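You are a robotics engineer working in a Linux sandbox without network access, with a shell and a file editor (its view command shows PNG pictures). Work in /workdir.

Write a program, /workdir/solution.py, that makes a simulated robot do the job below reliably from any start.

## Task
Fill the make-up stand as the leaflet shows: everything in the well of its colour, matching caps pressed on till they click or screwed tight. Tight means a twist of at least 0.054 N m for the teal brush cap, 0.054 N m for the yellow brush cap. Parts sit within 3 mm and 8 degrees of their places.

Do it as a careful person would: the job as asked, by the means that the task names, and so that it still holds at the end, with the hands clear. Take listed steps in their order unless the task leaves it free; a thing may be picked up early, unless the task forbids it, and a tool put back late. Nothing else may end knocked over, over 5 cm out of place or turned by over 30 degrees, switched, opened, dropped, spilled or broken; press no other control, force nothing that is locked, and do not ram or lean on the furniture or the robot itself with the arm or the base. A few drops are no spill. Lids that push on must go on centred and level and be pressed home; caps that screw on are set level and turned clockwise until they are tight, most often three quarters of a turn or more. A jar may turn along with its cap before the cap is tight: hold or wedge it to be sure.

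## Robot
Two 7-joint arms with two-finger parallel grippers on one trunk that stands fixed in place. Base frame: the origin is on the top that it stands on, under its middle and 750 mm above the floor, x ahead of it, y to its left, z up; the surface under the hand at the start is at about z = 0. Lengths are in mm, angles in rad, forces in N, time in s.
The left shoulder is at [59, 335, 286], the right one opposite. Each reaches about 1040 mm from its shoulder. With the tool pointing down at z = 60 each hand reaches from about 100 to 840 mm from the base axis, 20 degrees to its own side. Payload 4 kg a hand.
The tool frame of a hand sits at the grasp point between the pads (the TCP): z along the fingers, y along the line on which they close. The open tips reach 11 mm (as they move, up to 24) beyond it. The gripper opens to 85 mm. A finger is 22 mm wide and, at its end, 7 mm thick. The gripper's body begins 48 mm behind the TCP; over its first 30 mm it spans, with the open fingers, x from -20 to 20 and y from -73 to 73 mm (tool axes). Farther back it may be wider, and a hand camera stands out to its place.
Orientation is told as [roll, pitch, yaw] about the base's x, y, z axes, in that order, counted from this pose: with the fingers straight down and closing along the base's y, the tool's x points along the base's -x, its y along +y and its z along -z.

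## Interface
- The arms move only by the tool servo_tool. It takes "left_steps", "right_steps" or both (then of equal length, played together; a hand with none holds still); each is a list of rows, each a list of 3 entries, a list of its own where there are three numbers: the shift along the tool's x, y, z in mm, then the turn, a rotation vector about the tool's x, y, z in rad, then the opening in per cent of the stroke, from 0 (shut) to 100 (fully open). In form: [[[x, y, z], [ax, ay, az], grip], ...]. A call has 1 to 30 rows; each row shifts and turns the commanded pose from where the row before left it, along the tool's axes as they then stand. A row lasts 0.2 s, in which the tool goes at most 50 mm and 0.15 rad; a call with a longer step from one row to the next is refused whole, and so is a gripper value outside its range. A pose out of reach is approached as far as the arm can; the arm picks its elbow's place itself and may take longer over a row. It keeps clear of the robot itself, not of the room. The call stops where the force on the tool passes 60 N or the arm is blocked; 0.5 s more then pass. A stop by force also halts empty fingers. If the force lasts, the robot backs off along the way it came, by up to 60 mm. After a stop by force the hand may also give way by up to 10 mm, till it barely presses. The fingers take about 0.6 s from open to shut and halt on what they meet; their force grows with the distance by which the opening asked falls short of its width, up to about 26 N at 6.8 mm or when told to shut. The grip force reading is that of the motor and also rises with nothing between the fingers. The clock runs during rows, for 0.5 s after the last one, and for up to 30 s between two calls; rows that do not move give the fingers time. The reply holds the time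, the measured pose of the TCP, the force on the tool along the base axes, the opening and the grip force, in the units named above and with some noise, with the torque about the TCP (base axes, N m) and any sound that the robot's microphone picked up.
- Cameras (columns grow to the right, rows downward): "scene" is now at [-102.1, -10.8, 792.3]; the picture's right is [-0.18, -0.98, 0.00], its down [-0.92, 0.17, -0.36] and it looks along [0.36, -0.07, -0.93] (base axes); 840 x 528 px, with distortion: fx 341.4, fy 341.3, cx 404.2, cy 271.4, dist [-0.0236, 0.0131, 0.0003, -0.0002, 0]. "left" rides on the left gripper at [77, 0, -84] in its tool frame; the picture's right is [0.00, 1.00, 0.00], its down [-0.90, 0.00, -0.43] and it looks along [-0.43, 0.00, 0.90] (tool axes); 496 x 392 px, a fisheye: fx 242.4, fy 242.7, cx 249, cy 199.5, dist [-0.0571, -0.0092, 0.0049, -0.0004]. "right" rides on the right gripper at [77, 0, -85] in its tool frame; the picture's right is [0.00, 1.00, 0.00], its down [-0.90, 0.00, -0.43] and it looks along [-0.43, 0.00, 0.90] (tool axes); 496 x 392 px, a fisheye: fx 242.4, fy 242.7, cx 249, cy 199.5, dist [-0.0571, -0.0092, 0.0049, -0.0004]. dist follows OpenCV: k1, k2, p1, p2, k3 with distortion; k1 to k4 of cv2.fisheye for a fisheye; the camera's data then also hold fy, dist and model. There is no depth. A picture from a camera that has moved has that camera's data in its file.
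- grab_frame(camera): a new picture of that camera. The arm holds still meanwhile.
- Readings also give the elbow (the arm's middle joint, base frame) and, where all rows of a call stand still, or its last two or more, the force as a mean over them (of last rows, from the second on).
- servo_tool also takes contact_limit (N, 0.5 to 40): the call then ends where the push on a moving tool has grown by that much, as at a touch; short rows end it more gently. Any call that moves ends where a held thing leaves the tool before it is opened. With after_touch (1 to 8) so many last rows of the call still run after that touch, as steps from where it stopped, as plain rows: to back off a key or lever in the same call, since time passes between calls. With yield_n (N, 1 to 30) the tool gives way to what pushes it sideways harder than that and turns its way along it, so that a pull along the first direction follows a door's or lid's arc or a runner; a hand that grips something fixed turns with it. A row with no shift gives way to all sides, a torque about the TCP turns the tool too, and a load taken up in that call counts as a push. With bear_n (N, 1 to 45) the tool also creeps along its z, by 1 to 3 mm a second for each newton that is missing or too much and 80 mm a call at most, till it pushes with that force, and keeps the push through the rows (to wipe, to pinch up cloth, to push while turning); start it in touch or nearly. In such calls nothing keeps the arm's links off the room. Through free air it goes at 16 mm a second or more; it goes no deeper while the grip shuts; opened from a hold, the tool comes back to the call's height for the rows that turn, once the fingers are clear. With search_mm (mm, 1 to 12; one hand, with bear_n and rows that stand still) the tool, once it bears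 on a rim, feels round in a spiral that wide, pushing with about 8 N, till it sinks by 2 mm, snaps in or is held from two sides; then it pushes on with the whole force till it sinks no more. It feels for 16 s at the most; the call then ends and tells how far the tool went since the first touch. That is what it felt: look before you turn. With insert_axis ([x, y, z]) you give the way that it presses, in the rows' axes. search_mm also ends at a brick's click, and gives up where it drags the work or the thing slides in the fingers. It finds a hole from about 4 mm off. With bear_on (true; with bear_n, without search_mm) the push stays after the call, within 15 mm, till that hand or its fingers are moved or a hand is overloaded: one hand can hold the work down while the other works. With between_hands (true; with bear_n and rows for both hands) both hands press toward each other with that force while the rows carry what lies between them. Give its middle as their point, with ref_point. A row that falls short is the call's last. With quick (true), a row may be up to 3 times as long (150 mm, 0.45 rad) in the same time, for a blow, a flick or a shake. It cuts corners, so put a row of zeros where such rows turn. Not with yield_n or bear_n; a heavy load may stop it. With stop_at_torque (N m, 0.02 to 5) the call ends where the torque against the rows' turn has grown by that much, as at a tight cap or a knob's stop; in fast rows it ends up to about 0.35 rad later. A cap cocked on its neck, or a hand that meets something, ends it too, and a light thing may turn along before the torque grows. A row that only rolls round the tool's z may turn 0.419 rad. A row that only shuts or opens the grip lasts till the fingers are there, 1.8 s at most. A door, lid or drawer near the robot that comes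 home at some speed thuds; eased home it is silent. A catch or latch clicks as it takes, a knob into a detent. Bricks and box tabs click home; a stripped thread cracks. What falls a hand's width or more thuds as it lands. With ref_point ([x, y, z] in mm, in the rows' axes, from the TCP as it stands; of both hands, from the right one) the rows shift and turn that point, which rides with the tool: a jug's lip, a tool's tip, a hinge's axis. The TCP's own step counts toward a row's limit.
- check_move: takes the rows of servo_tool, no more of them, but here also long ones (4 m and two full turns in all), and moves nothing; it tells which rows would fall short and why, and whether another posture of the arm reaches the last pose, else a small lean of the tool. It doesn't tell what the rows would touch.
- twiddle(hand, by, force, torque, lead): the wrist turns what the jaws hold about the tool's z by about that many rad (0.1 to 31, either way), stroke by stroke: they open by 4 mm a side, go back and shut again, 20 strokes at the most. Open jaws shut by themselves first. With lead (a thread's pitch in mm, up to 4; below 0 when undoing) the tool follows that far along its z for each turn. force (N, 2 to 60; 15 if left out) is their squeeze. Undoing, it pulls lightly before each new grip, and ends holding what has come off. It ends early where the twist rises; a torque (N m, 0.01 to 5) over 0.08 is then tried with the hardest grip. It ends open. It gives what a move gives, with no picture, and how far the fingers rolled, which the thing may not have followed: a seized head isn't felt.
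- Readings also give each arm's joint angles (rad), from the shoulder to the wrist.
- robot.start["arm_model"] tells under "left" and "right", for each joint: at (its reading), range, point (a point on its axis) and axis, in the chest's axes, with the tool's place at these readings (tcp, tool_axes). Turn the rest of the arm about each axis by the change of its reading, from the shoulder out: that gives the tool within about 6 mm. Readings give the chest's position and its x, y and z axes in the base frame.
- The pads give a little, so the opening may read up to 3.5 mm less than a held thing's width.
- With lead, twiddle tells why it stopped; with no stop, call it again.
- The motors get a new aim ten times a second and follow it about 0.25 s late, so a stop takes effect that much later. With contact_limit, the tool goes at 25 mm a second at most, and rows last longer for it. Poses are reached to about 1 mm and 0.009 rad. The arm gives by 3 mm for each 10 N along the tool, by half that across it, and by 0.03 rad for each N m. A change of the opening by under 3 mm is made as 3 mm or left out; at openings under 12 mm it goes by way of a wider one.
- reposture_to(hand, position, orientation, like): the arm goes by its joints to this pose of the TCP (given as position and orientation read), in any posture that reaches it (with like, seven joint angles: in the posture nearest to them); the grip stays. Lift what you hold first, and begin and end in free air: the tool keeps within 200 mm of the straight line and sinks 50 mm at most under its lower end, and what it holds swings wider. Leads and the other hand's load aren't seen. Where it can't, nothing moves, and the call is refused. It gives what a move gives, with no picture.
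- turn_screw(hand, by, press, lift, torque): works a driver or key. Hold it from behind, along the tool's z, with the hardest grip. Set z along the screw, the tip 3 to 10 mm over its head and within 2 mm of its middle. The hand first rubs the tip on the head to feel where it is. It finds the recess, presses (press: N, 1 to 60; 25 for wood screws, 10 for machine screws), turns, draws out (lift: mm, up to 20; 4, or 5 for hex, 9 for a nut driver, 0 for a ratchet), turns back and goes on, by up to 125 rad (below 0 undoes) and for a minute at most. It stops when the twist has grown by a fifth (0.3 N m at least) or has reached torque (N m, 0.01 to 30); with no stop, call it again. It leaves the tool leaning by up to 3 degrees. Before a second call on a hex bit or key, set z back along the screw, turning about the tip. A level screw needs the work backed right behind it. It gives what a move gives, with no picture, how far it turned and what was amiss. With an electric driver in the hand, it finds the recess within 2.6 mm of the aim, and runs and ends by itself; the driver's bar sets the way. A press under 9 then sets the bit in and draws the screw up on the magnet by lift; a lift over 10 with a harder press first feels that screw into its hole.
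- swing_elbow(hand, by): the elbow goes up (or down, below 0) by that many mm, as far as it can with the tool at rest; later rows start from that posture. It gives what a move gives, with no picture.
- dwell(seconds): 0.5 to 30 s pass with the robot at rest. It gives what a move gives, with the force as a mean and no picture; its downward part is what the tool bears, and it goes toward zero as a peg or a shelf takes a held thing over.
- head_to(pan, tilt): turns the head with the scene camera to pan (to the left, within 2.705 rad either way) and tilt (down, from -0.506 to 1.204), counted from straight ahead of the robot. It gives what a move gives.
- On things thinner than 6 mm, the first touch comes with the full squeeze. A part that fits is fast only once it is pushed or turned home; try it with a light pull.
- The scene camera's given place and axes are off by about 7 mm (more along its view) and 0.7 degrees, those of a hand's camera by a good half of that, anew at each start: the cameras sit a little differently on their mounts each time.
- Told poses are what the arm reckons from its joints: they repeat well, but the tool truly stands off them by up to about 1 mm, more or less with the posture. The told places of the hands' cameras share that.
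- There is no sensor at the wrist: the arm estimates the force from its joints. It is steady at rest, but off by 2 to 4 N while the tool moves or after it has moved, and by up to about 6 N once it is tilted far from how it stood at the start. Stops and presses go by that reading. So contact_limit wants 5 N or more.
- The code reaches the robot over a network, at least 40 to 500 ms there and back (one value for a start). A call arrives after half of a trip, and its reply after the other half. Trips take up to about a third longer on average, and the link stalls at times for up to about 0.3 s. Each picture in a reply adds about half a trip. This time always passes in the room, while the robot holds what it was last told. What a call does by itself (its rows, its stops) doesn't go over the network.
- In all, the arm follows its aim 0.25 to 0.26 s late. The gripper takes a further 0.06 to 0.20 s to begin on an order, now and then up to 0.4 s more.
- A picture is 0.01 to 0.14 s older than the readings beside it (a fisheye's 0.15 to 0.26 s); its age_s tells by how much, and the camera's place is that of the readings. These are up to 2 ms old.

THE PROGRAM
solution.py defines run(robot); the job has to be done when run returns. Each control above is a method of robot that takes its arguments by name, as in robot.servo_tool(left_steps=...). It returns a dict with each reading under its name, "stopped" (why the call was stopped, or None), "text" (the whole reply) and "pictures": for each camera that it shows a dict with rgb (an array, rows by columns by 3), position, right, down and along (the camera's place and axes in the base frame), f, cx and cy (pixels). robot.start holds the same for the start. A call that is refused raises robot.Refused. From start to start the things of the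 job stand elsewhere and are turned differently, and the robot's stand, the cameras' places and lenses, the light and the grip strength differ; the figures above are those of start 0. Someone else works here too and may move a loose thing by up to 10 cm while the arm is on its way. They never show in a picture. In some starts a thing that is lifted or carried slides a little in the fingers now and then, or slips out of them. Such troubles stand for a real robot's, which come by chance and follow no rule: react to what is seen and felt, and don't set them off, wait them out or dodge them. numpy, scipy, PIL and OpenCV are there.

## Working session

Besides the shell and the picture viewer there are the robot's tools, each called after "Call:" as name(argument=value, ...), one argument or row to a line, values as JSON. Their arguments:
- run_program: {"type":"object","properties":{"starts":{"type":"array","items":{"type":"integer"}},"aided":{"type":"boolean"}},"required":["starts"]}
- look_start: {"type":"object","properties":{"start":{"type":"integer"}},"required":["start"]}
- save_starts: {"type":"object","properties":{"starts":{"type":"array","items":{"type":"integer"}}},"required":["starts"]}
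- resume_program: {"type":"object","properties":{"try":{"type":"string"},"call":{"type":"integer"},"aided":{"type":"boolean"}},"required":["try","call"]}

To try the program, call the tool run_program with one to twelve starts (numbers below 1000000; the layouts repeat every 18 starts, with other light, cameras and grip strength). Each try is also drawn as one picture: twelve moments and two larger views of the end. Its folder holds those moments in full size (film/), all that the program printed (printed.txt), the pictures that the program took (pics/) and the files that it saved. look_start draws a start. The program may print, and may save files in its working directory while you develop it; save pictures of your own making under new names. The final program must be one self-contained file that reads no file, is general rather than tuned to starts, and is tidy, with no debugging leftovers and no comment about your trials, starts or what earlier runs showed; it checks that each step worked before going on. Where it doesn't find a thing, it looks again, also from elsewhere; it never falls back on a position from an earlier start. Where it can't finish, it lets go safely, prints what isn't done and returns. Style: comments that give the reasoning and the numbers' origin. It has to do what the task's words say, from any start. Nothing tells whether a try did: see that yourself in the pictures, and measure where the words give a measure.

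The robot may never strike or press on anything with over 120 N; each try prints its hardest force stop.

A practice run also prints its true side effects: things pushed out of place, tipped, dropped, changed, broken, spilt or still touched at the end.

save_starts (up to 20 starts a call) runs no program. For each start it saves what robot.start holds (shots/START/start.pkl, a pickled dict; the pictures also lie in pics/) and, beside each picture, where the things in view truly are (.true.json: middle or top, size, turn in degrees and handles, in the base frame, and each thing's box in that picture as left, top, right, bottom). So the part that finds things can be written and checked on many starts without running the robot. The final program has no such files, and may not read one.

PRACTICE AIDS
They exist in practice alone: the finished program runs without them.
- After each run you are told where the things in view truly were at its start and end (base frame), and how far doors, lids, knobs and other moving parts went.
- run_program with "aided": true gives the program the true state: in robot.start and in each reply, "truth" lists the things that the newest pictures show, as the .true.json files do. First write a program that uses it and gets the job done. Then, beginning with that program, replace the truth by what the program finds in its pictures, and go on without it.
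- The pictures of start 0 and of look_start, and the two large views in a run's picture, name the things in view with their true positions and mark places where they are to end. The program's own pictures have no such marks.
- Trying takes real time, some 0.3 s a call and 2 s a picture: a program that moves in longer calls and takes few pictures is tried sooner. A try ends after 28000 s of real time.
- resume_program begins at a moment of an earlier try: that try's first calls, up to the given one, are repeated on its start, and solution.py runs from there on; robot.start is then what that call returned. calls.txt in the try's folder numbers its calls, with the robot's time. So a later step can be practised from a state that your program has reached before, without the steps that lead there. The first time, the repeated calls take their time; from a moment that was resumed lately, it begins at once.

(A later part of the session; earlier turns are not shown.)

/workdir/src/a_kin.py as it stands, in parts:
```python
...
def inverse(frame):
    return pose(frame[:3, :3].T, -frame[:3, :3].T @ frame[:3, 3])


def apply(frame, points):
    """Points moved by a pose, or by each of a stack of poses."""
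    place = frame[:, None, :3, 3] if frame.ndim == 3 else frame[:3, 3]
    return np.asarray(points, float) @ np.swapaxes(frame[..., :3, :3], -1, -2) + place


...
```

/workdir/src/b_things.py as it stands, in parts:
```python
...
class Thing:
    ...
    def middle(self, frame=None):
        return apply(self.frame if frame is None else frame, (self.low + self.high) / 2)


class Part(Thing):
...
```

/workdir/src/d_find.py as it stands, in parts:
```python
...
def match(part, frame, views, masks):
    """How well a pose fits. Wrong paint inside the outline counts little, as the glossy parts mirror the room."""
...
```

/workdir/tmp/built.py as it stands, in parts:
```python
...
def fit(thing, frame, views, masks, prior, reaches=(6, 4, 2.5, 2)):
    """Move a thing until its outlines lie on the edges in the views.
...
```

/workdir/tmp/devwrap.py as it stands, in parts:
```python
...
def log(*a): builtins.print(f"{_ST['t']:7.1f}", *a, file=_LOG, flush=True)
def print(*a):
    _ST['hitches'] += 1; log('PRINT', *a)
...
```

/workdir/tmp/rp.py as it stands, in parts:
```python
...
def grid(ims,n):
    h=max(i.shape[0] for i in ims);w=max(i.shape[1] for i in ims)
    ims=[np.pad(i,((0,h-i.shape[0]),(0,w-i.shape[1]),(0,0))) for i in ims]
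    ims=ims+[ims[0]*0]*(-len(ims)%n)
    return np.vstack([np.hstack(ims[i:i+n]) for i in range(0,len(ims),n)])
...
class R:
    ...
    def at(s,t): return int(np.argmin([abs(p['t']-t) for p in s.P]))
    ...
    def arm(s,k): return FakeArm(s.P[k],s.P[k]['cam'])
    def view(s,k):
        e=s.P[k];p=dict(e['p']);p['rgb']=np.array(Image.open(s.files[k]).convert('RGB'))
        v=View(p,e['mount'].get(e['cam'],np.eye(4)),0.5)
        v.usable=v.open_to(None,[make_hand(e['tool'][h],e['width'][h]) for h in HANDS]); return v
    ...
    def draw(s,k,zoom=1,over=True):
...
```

View /workdir/tmp/o.png

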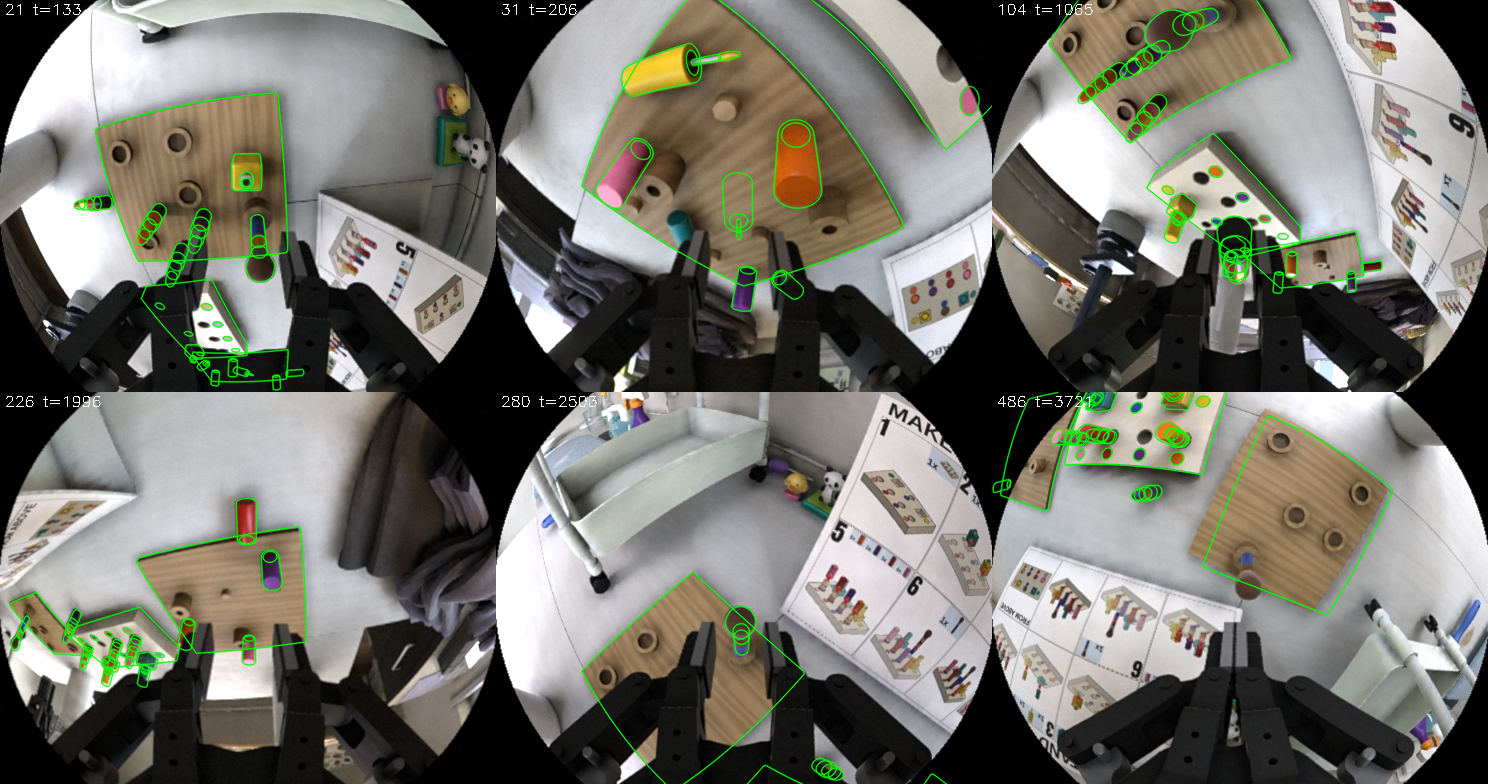

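```bash
cd /workdir/runs/014_start10 && grep -v ' pic \|inhand\|refit' log.txt | grep -B3 -A2 REFUSED | cut -c1-150 | sed -n '10,90p'; grep -c reposture log.txt; grep -c REFUSED ../014_start8/log.txt;  grep -c reposture ../014_start8/log.txt
```

```text
  851.0 #327 r withdraw.move 11 [ 276.2 -390.2  175.4] F [-0.5  1.1 -3.3] w 19.5
  858.7 #329 r follow_route.reposture.reposture 0 [ 546.5 -177.2  546.3] F [ 2.4  0.6 -0.3] w 18.5 miss 0.02
  863.9 #330 r follow_route.reposture.reposture 0 [ 418.7 -442.1  616.8] F [1.6 1.8 0.3] w 18.5 miss 1.38
  863.9 REFUSED reposture_to it found no way there; nothing moved
  870.7 #331 r follow_route.reposture.reposture 0 [ 455.6 -203.7  283.3] F [-0.1  1.8 -0.4] w 18.5 miss 0.08
  876.9 #332 r follow_route.reposture.reposture 0 [253.4 -88.9 194.9] F [-0.4  3.2 -2.6] w 18.5 miss 0.03
--
 2311.0 #963 r approach.lower 2 [ 293.  -182.9   35. ] F [-0.1  0.7 -0.6] w 31.9
 2312.5 #964 r take.grip 2 [ 292.6 -183.1   34.8] F [-0.1  0.1  0.2] w 19.9
 2316.2 #966 r withdraw.move 11 [ 292.3 -183.6  176.1] F [ 1.5 -1.5 -2.7] w 19.9
 2316.2 REFUSED reposture_to it found no way there; nothing moved
 2316.2 REFUSED reposture_to it found no way there; nothing moved
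 2316.2 REFUSED reposture_to it found no way there; nothing moved
 2316.2 PRINT orange lipstick cap: the hand can't put the orange lipstick cap there as it holds it
 2316.2 REFUSED reposture_to it found no way there; nothing moved
 2323.4 #968 r follow_route.move 17 [ 345.4 -120.1  176.4] F [ 0.9  0.4 -1.4] w 19.9
 2323.4 stand moved 1.2 err [1.3 2.1 0.1] tilt 0/0
--
 2353.2 #982 r approach.lower 2 [ 344.1 -118.2   27.8] F [-1.5 -0.6  0. ] w 32.3
 2354.8 #983 r take.grip 2 [ 344.1 -118.2   27.7] F [-1.5 -0.6  0. ] w 20.4
 2358.5 #985 r withdraw.move 11 [ 344.3 -118.2  176.7] F [ 1.4  0.2 -1.3] w 20.4
 2358.5 REFUSED reposture_to it found no way there; nothing moved
 2358.5 REFUSED reposture_to it found no way there; nothing moved
 2358.5 REFUSED reposture_to it found no way there; nothing moved
 2358.5 PRINT orange lipstick cap: the hand can't put the orange lipstick cap there as it holds it
 2362.5 #987 r follow_route.move 4 [ 345.2 -120.2  176.4] F [ 1.   1.4 -0.3] w 20.4
--
 2392.8 #1001 r approach.lower 2 [ 345.  -119.9   27.9] F [ 0.7 -2.6 -1.2] w 32.3
 2394.2 #1002 r take.grip 2 [ 344.9 -120.    27.8] F [ 0.6 -2.5 -1.2] w 19.9
 2397.9 #1004 r withdraw.move 11 [ 345.5 -119.9  176.7] F [ 0.4 -1.7 -1.3] w 19.9
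 2397.9 REFUSED reposture_to it found no way there; nothing moved
 2402.4 #1006 r follow_route.move 12 [273.   62.4 177.3] F [ 0.4 -0.7 -2.2] w 19.9
 2402.4 stand moved 2.2 err [-0.6  1.7  0.1] tilt 0/0
--
 4011.9 #1785 r look_round.move 7 [ 179.9 -158.6  219.7] F [-0.5 -0.7 -2.7] w 0.0
 4011.9 stand moved 2.1 err [1.1 0.5 0.1] tilt 0/0
 4011.9 FOUND blue blusher brush None 
 4011.9 REFUSED reposture_to it found no way there; nothing moved
 4011.9 PRINT Stopped: the left arm can't change its posture: it found no way there; nothing moved
 4011.9 PRINT Not done: purple lipstick, purple lipstick cap, blue blusher brush
149
1
22
```

```bash
cd /workdir/tmp && cat > u1.py <<'EOF'
from rp import *
for n in ('014_start10','014_start8'):
    r=R(n);last=None
    L=open(r.dir+'/log.txt').read().split('\n');pos={}
    for l in L:
        m=re.match(r' *([\d.]+) #\d+ ([lr]) \S+ \d+ \[([^\]]*)\]',l)
        if m: pos[m[2]]=m[3]
        if 'REFUSED' in l:
            t=float(l.split()[0])
            if t!=last:
                e=r.P[r.at(t)];print(n,t,pos,e['cam'],'z',e['tool'][e['cam']][:3,2],'stand',e['stand'][:2,3])
            last=t
    print([float(x) for x in re.findall(r'miss ([\d.]+)',' '.join(L)) if float(x)>0.15])
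EOF
python3 u1.py
```

```text
014_start10 262.4 {'r': ' 479.6 -330.2  299.9', 'l': ' 292.6 -298.4  174.4'} left z [ 0.47 -0.38 -0.8 ] stand [262.12 -15.23]
014_start10 265.0 {'r': ' 380.3 -419.6  299.9', 'l': ' 292.6 -298.4  174.4'} left z [ 0.  -0.6 -0.8] stand [262.12 -15.23]
014_start10 863.9 {'r': ' 418.7 -442.1  616.8', 'l': '180.2 330.4 300.1'} right z [-0.6  0.  -0.8] stand [264.1  -17.52]
014_start10 2316.2 {'r': ' 292.3 -183.6  176.1', 'l': '180.  420.3 299.8'} right z [ 0.  0. -1.] stand [261.96 -15.7 ]
014_start10 2358.5 {'r': ' 344.3 -118.2  176.7', 'l': '180.  420.3 299.8'} right z [ 0. -0. -1.] stand [261.35 -14.93]
014_start10 2397.9 {'r': ' 345.5 -119.9  176.7', 'l': '180.  420.3 299.8'} right z [ 0. -0. -1.] stand [261.49 -14.99]
014_start10 4011.9 {'r': ' 179.9 -158.6  219.7', 'l': '180.3 140.  219.8'} right z [ 0. -0. -1.] stand [259.83 -16.46]
[0.17, 0.24, 1.38, 0.47, 0.17]
014_start8 538.9 {'r': '445.2 134.2 261.4', 'l': '380.  330.3 299.5'} right z [-0.22  0.79 -0.57] stand [280.79  87.9 ]
[0.23]
```

```bash
cd /workdir/runs/014_start10 && awk '$1>=3676 && $1<=3735' log.txt | grep -v ' pic ' | cut -c1-190; grep ROOM log.txt; grep 'reposture' log.txt | awk '{print $NF}' | sort -n | uniq -c | tr '\n' ' '
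```

```text
 3679.4 #1630 l lower.feel 16 [359.5 145.4  91.3] F [-3.7 -1.2  1.3] w 26.0
 3680.6 #1631 l approach.lower 2 [359.4 145.3  91.6] F [-3.6 -1.3  1.4] w 26.0
 3680.6 refit blue blusher brush [-0.3 -1.2  0. ] 0.0deg err [-0.3 -1.3  0.3] tilt 0/0
 3682.6 #1633 l approach.move 2 [358.9 144.1  91.5] F [-3.7 -1.2  1.4] w 26.0
 3685.2 #1634 l lower.feel 9 [373.6 173.   68.1] F [-2.6 -0.1  2.5] w 26.0
 3686.5 #1635 l approach.lower 2 [373.5 172.5  68.4] F [-2.7 -0.1  2.4] w 26.0
 3688.1 #1636 l take.grip 2 [373.5 172.5  68.3] F [-2.6  0.   2.7] w 14.7
 3688.1 inhand blue blusher brush low [2.2 0.  2.4] -1.0deg err [-0.9 -1.5  0.2] tilt 0/0
 3692.0 #1638 l withdraw.move 11 [373.3 172.7 208.8] F [-2.3 -0.2  2.1] w 14.7
 3692.0 inhand blue blusher brush low [0.3 0.  0.7] -0.1deg err [-0.1 -1.3  0.7] tilt 0/0
 3692.0 PRINT blue blusher brush: the hand can't put the blue blusher brush there as it holds it
 3692.0 PRINT blue blusher brush: the hand can't put the blue blusher brush there as it holds it
 3692.0 PRINT blue blusher brush: the hand can't put the blue blusher brush there as it holds it
 3692.0 PRINT blue blusher brush: the hand can't put the blue blusher brush there as it holds it
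 3692.0 PRINT blue blusher brush: the hand can't put the blue blusher brush there as it holds it
 3692.0 PRINT blue blusher brush: the hand can't put the blue blusher brush there as it holds it
 3703.0 #1640 l deliver.feel 30 [372.8 172.5  68.5] F [-2.4 -1.3  2.7] w 14.7 stopped in row 30 (left hand): TOUCH
 3704.7 #1641 l deliver.grip 2 [372.8 172.6  68.4] F [-2.3 -0.8  1.3] w 26.0
 3704.7 PRINT blusher brush: it is out of the hand
 3707.8 #1642 l withdraw.move 11 [373.5 173.6 208.3] F [-2.  -0.6  1. ] w 26.0
 3711.2 #1643 l follow_route.move 12 [372.4 172.6 220.4] F [ 0.5 -0.9  2.3] w 0.0
 3714.4 #1645 l look_round.move 7 [372.7 173.3 220.2] F [-0.9 -1.2  3.1] w 0.0
 3717.8 #1647 l look_round.move 7 [372.4 173.1 220.1] F [-0.1 -0.7  2.9] w 0.0
 3721.1 #1649 l look_round.move 7 [372.5 173.1 223.2] F [-0.2  0.   2.9] w 0.0 the left forearm leant on something, up to 41 N
 3721.1 FOUND blue blusher brush None 
 3724.1 #1651 l travel.follow_route.reposture 0 [398.4 219.1 286.5] F [-0.7 -1.2  1.6] w 0.0 the left upper arm leant on something, up to 84 N stopped (left hand): the arm was blocked (upper
 3724.1 PRINT the left arm stopped: stopped (left hand): the arm was blocked (upper arm on something outside); the commanded pose is now the measured one
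 3727.7 #1652 l travel.follow_route.reposture 0 [199.8  -9.4 220.4] F [ 0.7 -1.2  2.4] w 0.0 the left upper arm leant on something, up to 12 N miss 0.02
 3729.3 #1653 l follow_route.move 4 [199.9  -9.1 220.1] F [ 0.8 -1.1  2.4] w 0.0
 3732.4 #1655 l look_round.move 7 [200.   -9.5 219.6] F [ 0.6 -1.4  1.2] w 0.0
    0.0 ROOM [462.  12.] [300. 429.] [310.9 239.9] [ 309.4 -265.6]
   68.6 ROOM [462.  12.] [303. 426.] [309.9 240.3] [ 309.8 -259. ]
     17 0.0      12 moved      38 0.01      27 0.02      23 0.03      12 0.04       3 0.05       3 0.06       5 0.07       3 0.08       1 0.11       2 0.17       1 0.24       1 0.47       1 1.38 
```

```bash
cd /workdir/runs/014_start10 && awk '$1>=660 && $1<=740' log.txt | grep -v ' pic ' | cut -c1-170 | tail -32; echo; awk '$1>=2150 && $1<=2207' log.txt | grep -v ' pic ' | cut -c1-170 | tail -32; awk '$1>=1005 && $1<=1014' log.txt | cut -c1-300
```

```text
  686.0 #256 r approach.lower 2 [ 298.  -378.9   24.7] F [-0.8  0.7 -1. ] w 31.9
  687.7 #257 r take.grip 2 [ 298.1 -378.9   24.7] F [-0.8  0.7 -1.1] w 19.9
  687.7 inhand teal brush cap low [-5.1 -0.  -1.8] -1.8deg err [ 0.1 -0.5 -0. ] tilt 92/92
  691.3 #259 r withdraw.move 11 [ 297.3 -378.3  171.1] F [-1.2  2.6 -1.7] w 19.9
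  691.3 inhand teal brush cap low [1.2 0.  0.3] 0.1deg err [ 0.3  0.1 -0.6] tilt 92/92
  696.3 #261 r travel.follow_route.reposture 0 [ 258.  -258.1  287.1] F [-0.8  0.4 -1.7] w 19.9 miss 0.03
  699.9 #262 r travel.follow_route.reposture 0 [238.  -90.1 197.8] F [-0.9  3.  -1.5] w 19.9 miss 0.03
  701.6 #263 r follow_route.move 4 [238.2 -90.1 197.8] F [-1.   3.  -1.5] w 19.9
  701.6 inhand teal brush cap low [2.8 0.  1.3] 1.5deg err [ 0.7 -1.1  0.9] tilt 0/1
  701.6 refit teal nail polish [0.3 0.1 0. ] 1.4deg err [-1.1  1.4  0. ] tilt 0/0
  704.0 #265 r line_up.move 4 [238.4 -86.1 197.6] F [-0.8  2.6 -1. ] w 19.9
  707.8 #266 r lower.feel 14 [237.7 -85.  127.5] F [ 0.   1.4 -1.9] w 19.9
  709.0 #267 r insert.lower 2 [237.6 -84.9 127.5] F [ 0.   1.5 -2. ] w 19.9
  709.0 inhand teal brush cap low [-0.6 -0.   0.1] 0.4deg err [ 1.7 -4.6  1.7] tilt 0/2
  709.0 refit teal nail polish [-0.4  0.8  0. ] 0.2deg err [-1.2  2.2  0. ] tilt 0/0
  711.5 #269 r line_up.move 4 [237.5 -83.9 127.7] F [ 0.7  2.4 -1.7] w 19.9
  713.8 #270 r insert.feel 11 [238.2 -83.5 103.8] F [0.2 2.6 0.2] w 19.9 stopped in row 7 (right hand): TOUCH
  715.8 #271 r insert.move 6 [237.8 -84.3 127.2] F [ 1.   1.2 -1.2] w 19.9
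  715.8 inhand teal brush cap low [-0.8 -0.   0. ] 1.2deg err [ 1.9 -4.   1.4] tilt 0/1
  715.8 refit teal nail polish [0.1 0.  0. ] 0.1deg err [-1.1  1.1  0. ] tilt 0/0
  718.3 #273 r line_up.move 4 [237.8 -85.3 127.2] F [ 0.9  2.  -1.2] w 19.9
  720.0 #274 r insert.feel 11 [237.4 -85.2 115.6] F [ 1.2  0.9 -1.2] w 19.9 stopped in row 4 (right hand): TOUCH
  733.8 #275 r deliver.insert 3 [244.6 -85.4  96.8] F [ 0.3  1.9 -0.5] w 19.1 the right tool went since the first touch: [7.1, -0.3, -6.9] stopped in row 3 (right hand): 
  735.1 #276 r insert.feel 4 [244.8 -85.3  96.7] F [0.1 1.7 1.5] w 19.1 stopped in row 2 (right hand): TOUCH
  737.3 #277 r insert.move 7 [244.6 -85.9 126.8] F [-0.1  1.7 -0.6] w 19.1
  737.3 PRINT teal brush cap: the teal brush cap doesn't go in
  739.6 #278 r withdraw.move 7 [238.2 -86.  197.3] F [ 0.7  1.9 -2.2] w 19.1
  739.6 PRINT teal brush cap: the hand can't put the teal brush cap there as it holds it
  739.6 PRINT teal brush cap: the hand can't put the teal brush cap there as it holds it
  739.6 PRINT teal brush cap: the hand can't put the teal brush cap there as it holds it
  739.6 PRINT teal brush cap: the hand can't put the teal brush cap there as it holds it
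  739.6 PRINT teal brush cap: the hand can't put the teal brush cap there as it holds it

 2154.6 #898 l make_way.follow_route.reposture 0 [180.  420.2 299.8] F [-0.1 -0.1  2.8] w 31.3 miss 0.01
 2156.3 #899 l follow_route.move 4 [180.  420.3 299.8] F [0.  0.1 2.7] w 31.3
 2160.6 #900 r travel.follow_route.reposture 0 [203.3 -80.  172.3] F [-0.9 -0.1 -2. ] w 19.5 miss 0.03
 2164.3 #901 r travel.follow_route.reposture 0 [278.3 -19.8 186. ] F [ 0.  -0.8 -1.4] w 19.5 miss 0.07
 2166.0 #902 r follow_route.move 4 [278.2 -19.9 185.8] F [-0.4 -0.9 -0.9] w 19.5
 2166.0 inhand red lipstick cap low [0.5 0.  0. ] -0.1deg err [ 0.1 -0.5 -3.7] tilt 0/0
 2166.0 refit red lipstick [-0.5 -1.6  0. ] 0.0deg err [ 0.3 -0.2 -0. ] tilt 0/0
 2168.3 #904 r line_up.move 4 [278.1 -21.6 185.6] F [-0.3 -0.5 -1.4] w 19.5
 2171.3 #905 r lower.feel 10 [278.3 -22.1 136.7] F [-0.3 -0.3 -1.2] w 19.5
 2172.5 #906 r insert.lower 2 [278.3 -22.  136.9] F [-0.3 -0.4 -1.3] w 19.5
 2172.5 inhand red lipstick cap low [3.2 0.  2.7] -2.8deg err [ 0.  -0.6 -3.6] tilt 0/0
 2172.5 refit red lipstick [-0.   0.6  0. ] 0.0deg err [-0.  0. -0.] tilt 0/0
 2175.2 #908 r line_up.move 5 [278.3 -22.9 137.2] F [ 0.4 -1.2  0. ] w 19.5
 2178.0 #909 r insert.feel 13 [279.1 -22.8 101. ] F [ 0.9 -0.4 -2. ] w 19.5 stopped in row 10 (right hand): TOUCH
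 2180.2 #910 r insert.move 7 [278.9 -23.1 133.5] F [ 1.9 -2.1 -1. ] w 19.5
 2180.2 inhand red lipstick cap low [2.  0.  0.7] -1.6deg err [-0.9  1.7 -0.6] tilt 0/3
 2180.2 refit red lipstick [ 0.3 -0.1  0. ] 0.0deg err [ 0.2  1.2 -0. ] tilt 0/1
 2182.8 #912 r line_up.move 4 [278.7 -24.  133.9] F [ 1.8 -0.5 -1.9] w 19.5
 2185.5 #913 r insert.feel 13 [278.9 -24.3 101.5] F [0.5 0.8 0.2] w 19.5 stopped in row 9 (right hand): TOUCH
 2203.0 #914 r deliver.insert 3 [275.2 -20.1 101.3] F [ 1.1 -1.1  6.7] w 19.5 the right tool went since the first touch: [-3.7, 3.1, 0.0]
 2204.2 #915 r insert.feel 6 [275.  -19.5 100.5] F [ 0.8 -0.5 -0.3] w 19.5 stopped in row 2 (right hand): TOUCH
 2206.6 #916 r insert.move 7 [274.5 -19.8 132.7] F [ 1.9 -0.4 -2.1] w 19.5
 2206.6 PRINT red lipstick cap: the red lipstick cap doesn't go in
 1007.3 #359 r advance.screw_tight.twiddle 0 [233.6 -78.1  96.2] F [ 1.2 -1.4 -2.6] w 28.3 fingers rolled: 0.035 strokes: 2 stopped: the twist at the wrist rose to the torque asked for
 1008.5 #360 r screw_tight.grip 2 [233.6 -78.1  96.1] F [ 1.2 -1.4 -2.7] w 32.3
 1013.9 #361 r withdraw.move 30 [228.2 -72.8 122.7] F [ 1.2  0.5 -1.4] w 32.3 right hand out of reach, approached as far as the arm can: row 22 (row 22: the arm would meet the robot's body; short by 1.0 mm and 0.052 rad)
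 1013.9 PRINT brush cap: the right arm stopped: it fell short
 1013.9 PLAN 1.2s red lipstick [156.5 243.5   9.3] z[-1.0, 0.03, -0.0] left (114, 0) 0.2 31.0 -> [356.5  83.9   9.5] z[-0.5, -0.87, 0.0]
 1013.9 PRINT lipstick: the left arm has no free way to [184. 243. 174.]
 1013.9 PLAN 8.4s red lipstick [156.5 243.5   9.3] z[-1.0, 0.03, -0.0] left (114, 1) 1.8 31.0 -> [356.5  83.9   9.5] z[-0.5, -0.87, 0.0]
```

```bash
cd /workdir/tmp && cat > u2.py <<'EOF'
from rp import *
ims=[]
for n in ('014_start10',):
    r=R(n);groups=[]
    for k,e in enumerate(r.P):
        if e['held'] is not None:
            if e['who'][-1]=='take': groups.append([])
            groups[-1].append(k)
    for g in groups:
        e=r.P[g[0]];out=[]
        for k in g:
            f=r.P[k];t={x['name']:x for x in f['truth']}.get(e['part'])
            if t: out.append(apply(inverse(f['tool'][f['cam']]),t['centre']))
        out=np.array(out);print(g[0],len(g),round(e['t']),e['part'],'lean',round(np.degrees(np.arctan2(e['held'][0,2],-e['held'][2,2]))),'moved',abs(out-out[0]).max(0).round(1))
    for g in [g for g in groups if len(g)>=4][:8]:
        for k in g[:4]:
            ims.append(r.draw(k,2,False)[330:700,400:600])
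cv2.imwrite('o.png',grid(ims,8))
EOF
python3 u2.py
```

```text
16 4 98 teal nail polish lean -12 moved [0.5 0.3 0.6]
25 4 162 yellow nail polish lean -12 moved [0.4 0.6 0.4]
38 3 253 teal brush cap lean 55 moved [0.5 0.3 0.7]
43 2 318 teal brush cap lean -35 moved [0.6 0.1 0. ]
51 2 387 teal brush cap lean -35 moved [0.4 0.7 0.4]
59 3 463 yellow brush cap lean 114 moved [0.4 0.6 0.6]
64 5 508 yellow brush cap lean -55 moved [1.2 0.7 1.1]
74 5 688 teal brush cap lean -35 moved [0.8 0.3 1. ]
86 4 796 teal brush cap lean -55 moved [0.4 0.6 0.7]
92 5 847 teal brush cap lean 55 moved [3.8 0.4 4.6]
102 4 1046 red lipstick lean -114 moved [0.8 0.4 0.6]
116 3 1146 red lipstick lean 55 moved [0.5 0.2 0.3]
121 5 1184 red lipstick lean 55 moved [1.2 0.7 0.8]
129 3 1272 pink lipstick lean 0 moved [0.4 1.  0.2]
134 3 1310 pink lipstick lean 0 moved [0.2 1.  0.2]
139 3 1347 pink lipstick lean 0 moved [0.  0.2 0.4]
144 3 1384 pink lipstick lean 0 moved [0.8 0.3 0.4]
149 3 1422 purple lipstick lean 0 moved [0.3 0.4 0.2]
154 3 1460 purple lipstick lean 0 moved [0.5 0.1 0.4]
159 3 1497 purple lipstick lean 0 moved [0.3 0.6 0.6]
164 3 1535 purple lipstick lean 0 moved [0.4 0.1 0.1]
169 4 1573 orange lipstick lean 12 moved [0.3 0.9 0.7]
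176 3 1616 pink lipstick lean 0 moved [0.1 0.4 0.3]
181 4 1654 pink lipstick lean 0 moved [0.8 0.3 0.2]
188 3 1698 purple lipstick lean 0 moved [0.2 0.7 0.6]
193 3 1736 purple lipstick lean 0 moved [0.3 1.1 0.2]
198 3 1773 purple lipstick lean 0 moved [0.6 0.1 0.2]
203 3 1810 purple lipstick lean 0 moved [0.4 0.4 0.1]
208 3 1849 purple lipstick lean 0 moved [0.2 0.4 0.4]
213 3 1886 purple lipstick lean 0 moved [0.6 0.5 0.4]
218 3 1924 purple lipstick lean 0 moved [1.1 0.3 0.4]
223 3 1962 purple lipstick lean 0 moved [0.5 0.5 0.5]
229 3 2020 red lipstick cap lean -70 moved [0.5 0.4 0.7]
234 3 2081 red lipstick cap lean 45 moved [0.7 0.8 1. ]
243 6 2144 red lipstick cap lean 55 moved [1.3 0.7 2.4]
251 4 2263 pink lipstick cap lean 24 moved [0.7 0.3 2.2]
258 3 2312 orange lipstick cap lean 0 moved [0.7 0.6 0.4]
263 3 2355 orange lipstick cap lean 0 moved [0.1 0.2 0.3]
268 4 2394 orange lipstick cap lean 0 moved [0.3 0.3 0.5]
275 4 2462 red lipstick cap lean 0 moved [0.7 0.4 0.4]
394 3 3081 purple lipstick lean 0 moved [0.3 0.8 0.1]
399 3 3119 purple lipstick lean 0 moved [0.6 0.5 0.3]
404 3 3157 purple lipstick lean 0 moved [0.1 1.  0.4]
409 3 3194 purple lipstick lean 0 moved [0.  0.2 0.3]
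414 3 3232 purple lipstick lean 0 moved [0.3 0.6 0.3]
419 3 3270 purple lipstick lean 0 moved [0.2 0.1 0.8]
424 3 3307 purple lipstick lean 0 moved [0.8 0.4 0.4]
429 3 3346 purple lipstick lean 0 moved [0.7 0.3 0.1]
434 3 3383 purple lipstick lean 0 moved [0.5 0.7 0.3]
439 3 3421 purple lipstick lean 0 moved [0.7 0.3 0.3]
444 3 3459 purple lipstick lean 0 moved [0.4 0.4 0.3]
449 3 3497 purple lipstick lean 0 moved [0.3 0.  0.2]
481 2 3688 blue blusher brush lean 55 moved [0.7 0.6 0.2]
493 5 3766 blue blusher brush lean -55 moved [2.5 0.7 1.9]
```

View /workdir/tmp/o.png

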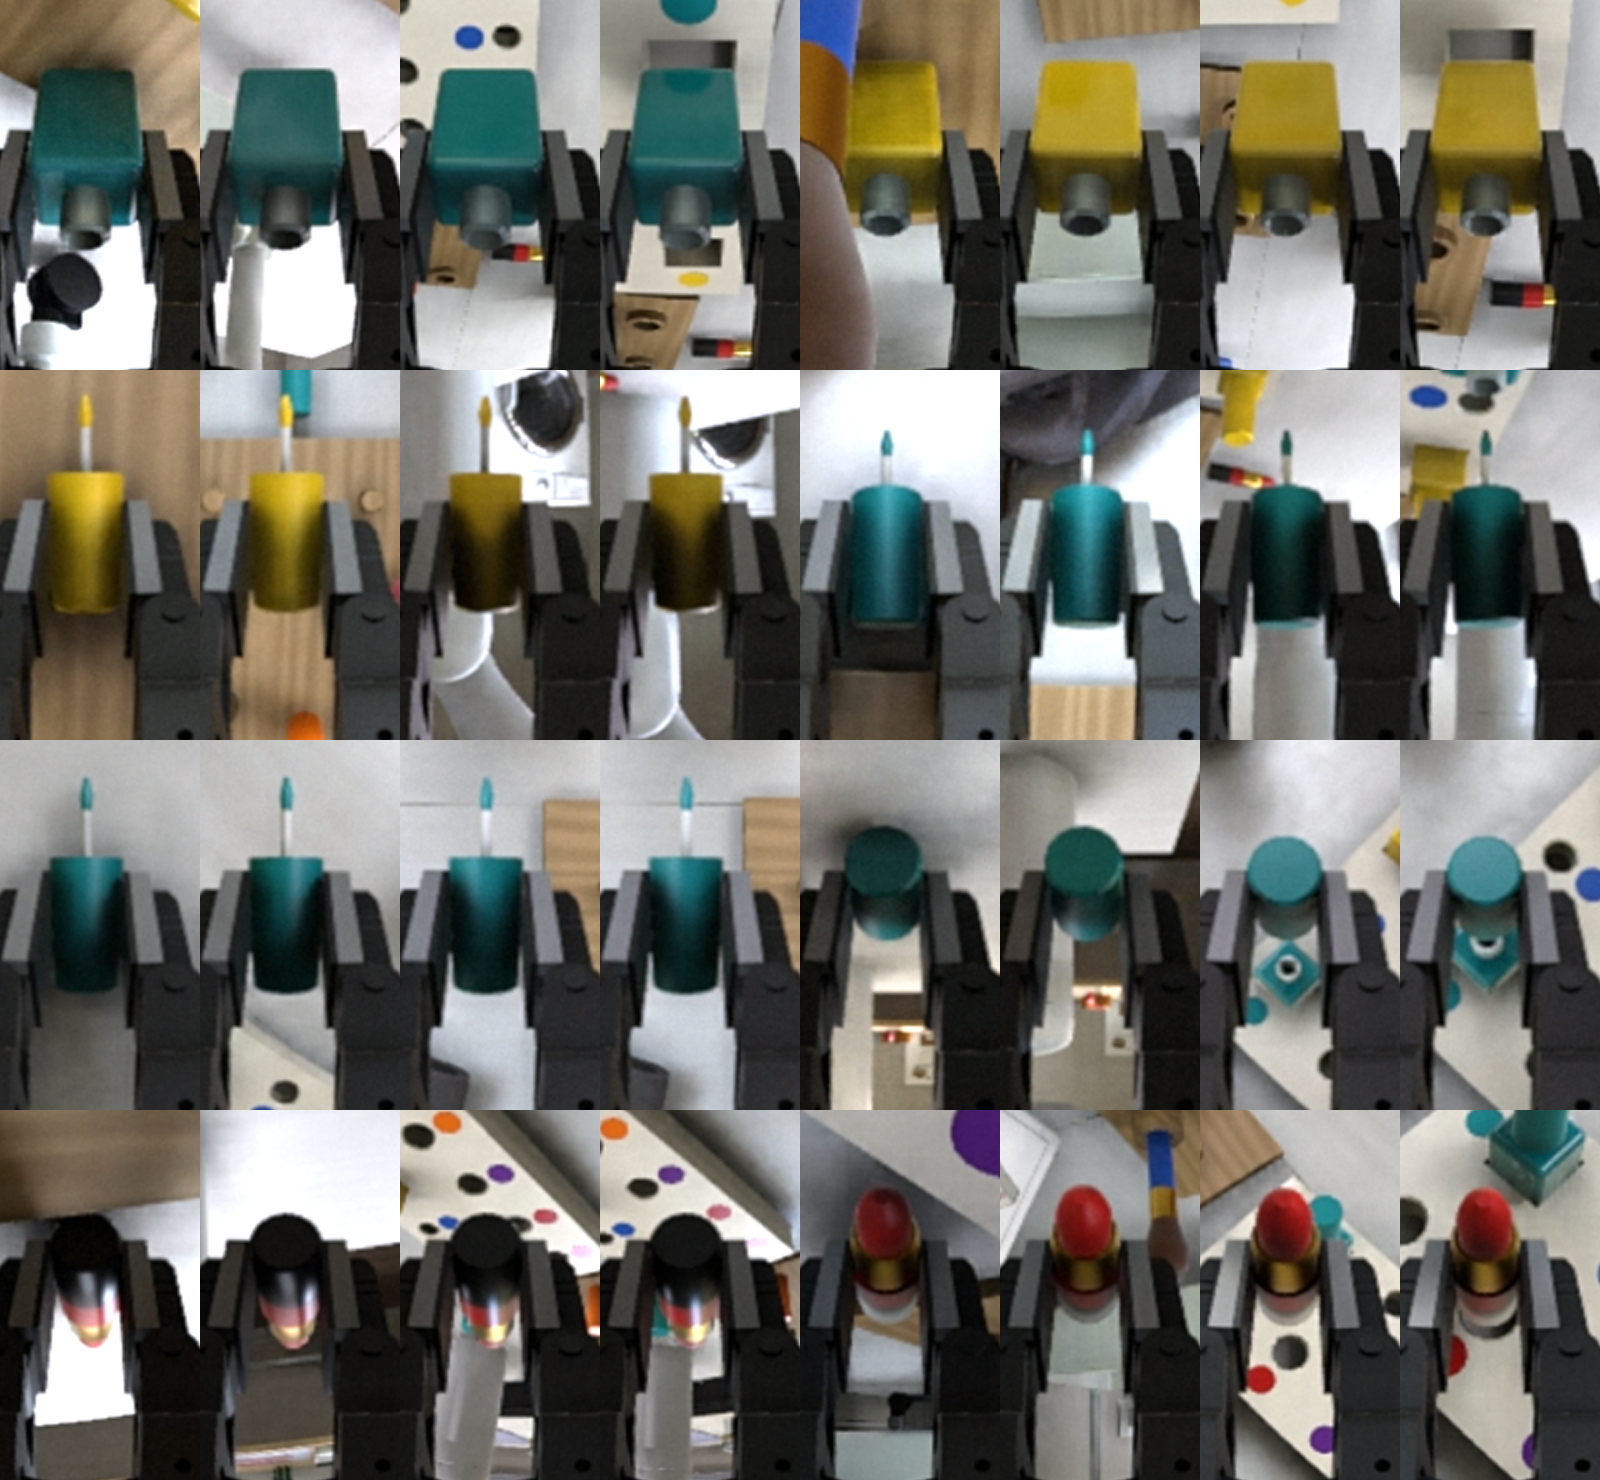

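```bash
cd /workdir/tmp && awk '$1>=845 && $1<=900' ../runs/014_start10/log.txt | grep -v ' pic ' | cut -c1-150 | head -24; cat > u3.py <<'EOF'
from rp import *
def est(arm,part,held,view,rot):
    tool=arm.tool
    def prior(trial):
        off = inverse(tool) @ trial - held
        return np.concatenate([off[1, :3] / 0.01, apply(off, part.core) / (3, 0.5, 3), off[::2, 2] / rot])
    return inverse(tool) @ fit(part, tool @ held, [view], [view.usable], prior, (10, 6, 4, 3, 2))
for n in ('014_start10','014_start8'):
    r=R(n);groups=[]
    for k,e in enumerate(r.P):
        if e['held'] is not None:
            if e['who'][-1]=='take': groups.append([])
            if e['who'][-1] in('take','look_holding'): groups[-1].append(k)
    for g in groups:
        e=r.P[g[0]];p=Part(*e['part'].split(' ',1));held=e['held']
        if len(g)<4: continue
        V=[r.view(k) for k in g];T=[]
        for k in g:
            f=r.P[k];t={x['name']:x for x in f['truth']}.get(e['part']);T.append(apply(inverse(f['tool'][f['cam']]),t['centre']) if t else np.full(3,np.nan))
        E=[p.middle(est(r.arm(k),p,held,v,0.001)) for k,v in zip(g,V)]
        print(g[0],e['part'],round(np.degrees(np.arctan2(held[0,2],-held[2,2]))),'true',(T[-1]-p.middle(held))[::2].round(1),*[(x-p.middle(held))[::2].round(1) for x in E])
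EOF
python3 u3.py
```

```text
  845.5 #324 r approach.lower 2 [ 276.  -390.4   29.4] F [-1.3  0.8 -1.6] w 31.9
  847.1 #325 r take.grip 2 [ 276.1 -390.4   29.6] F [ 0.2  0.5 -0.7] w 19.5
  847.1 inhand teal brush cap low [-1.1  0.  -0.5] 0.2deg err [-1.6 -0.2  0.5] tilt 92/92
  851.0 #327 r withdraw.move 11 [ 276.2 -390.2  175.4] F [-0.5  1.1 -3.3] w 19.5
  851.0 inhand teal brush cap low [-0.  0.  0.] 0.1deg err [-1.5 -0.   0.3] tilt 92/92
  858.7 #329 r follow_route.reposture.reposture 0 [ 546.5 -177.2  546.3] F [ 2.4  0.6 -0.3] w 18.5 miss 0.02
  863.9 #330 r follow_route.reposture.reposture 0 [ 418.7 -442.1  616.8] F [1.6 1.8 0.3] w 18.5 miss 1.38
  863.9 REFUSED reposture_to it found no way there; nothing moved
  870.7 #331 r follow_route.reposture.reposture 0 [ 455.6 -203.7  283.3] F [-0.1  1.8 -0.4] w 18.5 miss 0.08
  876.9 #332 r follow_route.reposture.reposture 0 [253.4 -88.9 194.9] F [-0.4  3.2 -2.6] w 18.5 miss 0.03
  878.5 #333 r follow_route.move 4 [253.4 -90.2 195.1] F [ 0.1  3.4 -2.8] w 18.5
  878.5 inhand teal brush cap low [-3.5  0.  -5.4] 2.9deg err [ 1.9 -1.2  3.9] tilt 0/3
  878.5 stand moved 4.7 err [0.1 0.4 0.1] tilt 0/0
  878.5 refit teal nail polish [-0.   0.3  0. ] 1.3deg err [-0.9  0.6  0. ] tilt 0/0
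  881.2 #335 r line_up.move 5 [250.4 -88.3 195.2] F [ 1.1  2.8 -2.6] w 18.5
  884.6 #336 r lower.feel 13 [250.2 -87.9 132. ] F [-0.7  4.1 -1.9] w 18.5
  885.8 #337 r insert.lower 2 [250.3 -88.  132.2] F [-0.8  4.1 -1.9] w 18.5
  885.8 inhand teal brush cap low [3.  0.  1.1] -2.6deg err [ 0.2  0.3 -1.5] tilt 0/0
  885.8 refit teal nail polish [-0.9 -0.5  0. ] 0.4deg err [-1.6  0.3  0. ] tilt 0/0
  888.5 #339 r line_up.move 5 [249.  -88.7 131.5] F [ 0.   2.5 -1.9] w 18.5
  890.4 #340 r insert.feel 11 [248.8 -88.3 116.4] F [ 0.8  3.2 -0.1] w 18.5 stopped in row 5 (right hand): TOUCH
  892.2 #341 r insert.move 5 [248.6 -88.6 130.2] F [-0.4  2.4 -2.7] w 18.5
  892.2 inhand teal brush cap low [-2.1  0.  -2.4] 1.2deg err [ 1.9 -0.6 -0.5] tilt 0/3
  892.2 refit teal nail polish [0.4 0.9 0. ] 0.1deg err [-1.3  1.3  0. ] tilt 0/0
16 teal nail polish -12 true [ 1.2 -0.3] [-0.7  1. ] [-0.3  1.1] [-0.7  1.2] [-0.4  1.2]
25 yellow nail polish -12 true [ 0.9 -0.8] [-0.6  0.8] [-1.   1.3] [-0.9  1.1] [-0.8  1.4]
64 yellow brush cap -55 true [0.2 1.5] [ 0.2 -0. ] [-1.3  1.4] [-1.4  3.2] [-1.7  3.7] [-0.5  3.3]
74 teal brush cap -35 true [ 0.  -0.5] [-4.4  5.4] [-2.3  2.2] [-0.8  0.4] [-1.3  0.8] [-0.8  0.4]
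86 teal brush cap -55 true [ 0.4 -0. ] [-1.4  1. ] [-1.6  1.5] [-1.   1.2] [-1.2  1.3]
92 teal brush cap 55 true [-2.1  4. ] [0.  1.3] [-0.   1.1] [-3.9  4.6] [-3.2  3. ] [-3.4  3.2]
102 red lipstick -114 true [-0.4  0.2] [-0.1 -1. ] [-0.  -0.9] [ 0.3 -1.3] [ 0.4 -1. ]
121 red lipstick 55 true [ 0.3 -0.6] [-0.6  0.2] [ 0.  -0.4] [-1.1 -1.6] [-0.7 -1.6] [-0.8 -1.8]
169 orange lipstick 12 true [0.4 0. ] [-0.5  0.7] [-0.7  0.7] [-0.9  0.7] [-1.1  1. ]
181 pink lipstick 0 true [0.4 0.1] [-0.1 -0.5] [-0.3 -0.4] [-0.6  0. ] [-0.2  0. ]
243 red lipstick cap 55 true [ 1.1 -4.4] [-0.7  0.3] [-0.9  0.3] [-0.7 -0.6] [ 2.9 -6.1] [ 3.3 -7.7] [-3.2  0.8]
251 pink lipstick cap 24 true [-0.3 -2.1] [-0.9  1.6] [-1.7  0.7] [-1.9  0.8] [-1.8  1.1]
268 orange lipstick cap 0 true [ 0.2 -0. ] [-1.5  2.2] [-1.8  2.3] [-0.8  2. ] [-1.4  2.4]
275 red lipstick cap 0 true [-0.4  0.2] [-1.2  1.9] [-1.7  1.7] [-1.6  2.2] [-1.7  2.2]
493 blue blusher brush -55 true [-2.8 -1.5] [ 2.9 -3.3] [-3.  -1.4] [-3.1 -1.1] [-3.1 -1.3] [-3.2 -1.4]
16 teal nail polish 24 true [ 0.2 -0.9] [-0.2  0.4] [-0.3 -0.4] [-11.5  11.5] [ 0.3 -1.1]
23 yellow nail polish 0 true [-0.7  0.1] [-1.5  1.6] [-1.3  1. ] [-1.1  2.1] [-0.9  1.7]
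51 teal brush cap 55 true [ 2.2 -0.4] [-0.5  1.4] [-0.7  2.1] [-1.9  2.4] [-1.1  1.3]
67 yellow brush cap 55 true [ 2.7 -0.6] [0.1 0. ] [-0.6  0.8] [1.5 1.4] [2.1 0.8]
76 pink lipstick 0 true [-0.4  0.5] [ 0.2 -0.9] [-0.1  0.2] [ 0.  -0.1] [-0.3  0.3]
83 red lipstick 12 true [ 0.2 -0.2] [-0.   0.1] [-0.5  0.1] [ 0.  -0.1] [-0.2 -0.1]
90 purple lipstick -12 true [-0.8 -0.4] [ 0.5 -1.4] [ 0.2 -1. ] [-0.4 -0.1] [-1.6  2.5] [-1.7  2.3]
98 orange lipstick -12 true [ 0.4 -0.8] [-0.4 -0.1] [ 0.  -0.5] [-0.4 -0.1] [-0.1  0.3]
105 pink lipstick cap 12 true [-1.3 -0.6] [-1.8  2.4] [-1.2  1.5] [-2.3  3.1] [-1.4  2.2]
112 red lipstick cap 0 true [-1.4 -1.1] [-1.4  2. ] [-2.2  2. ] [-1.7  2.7] [-2.3  2.7]
```

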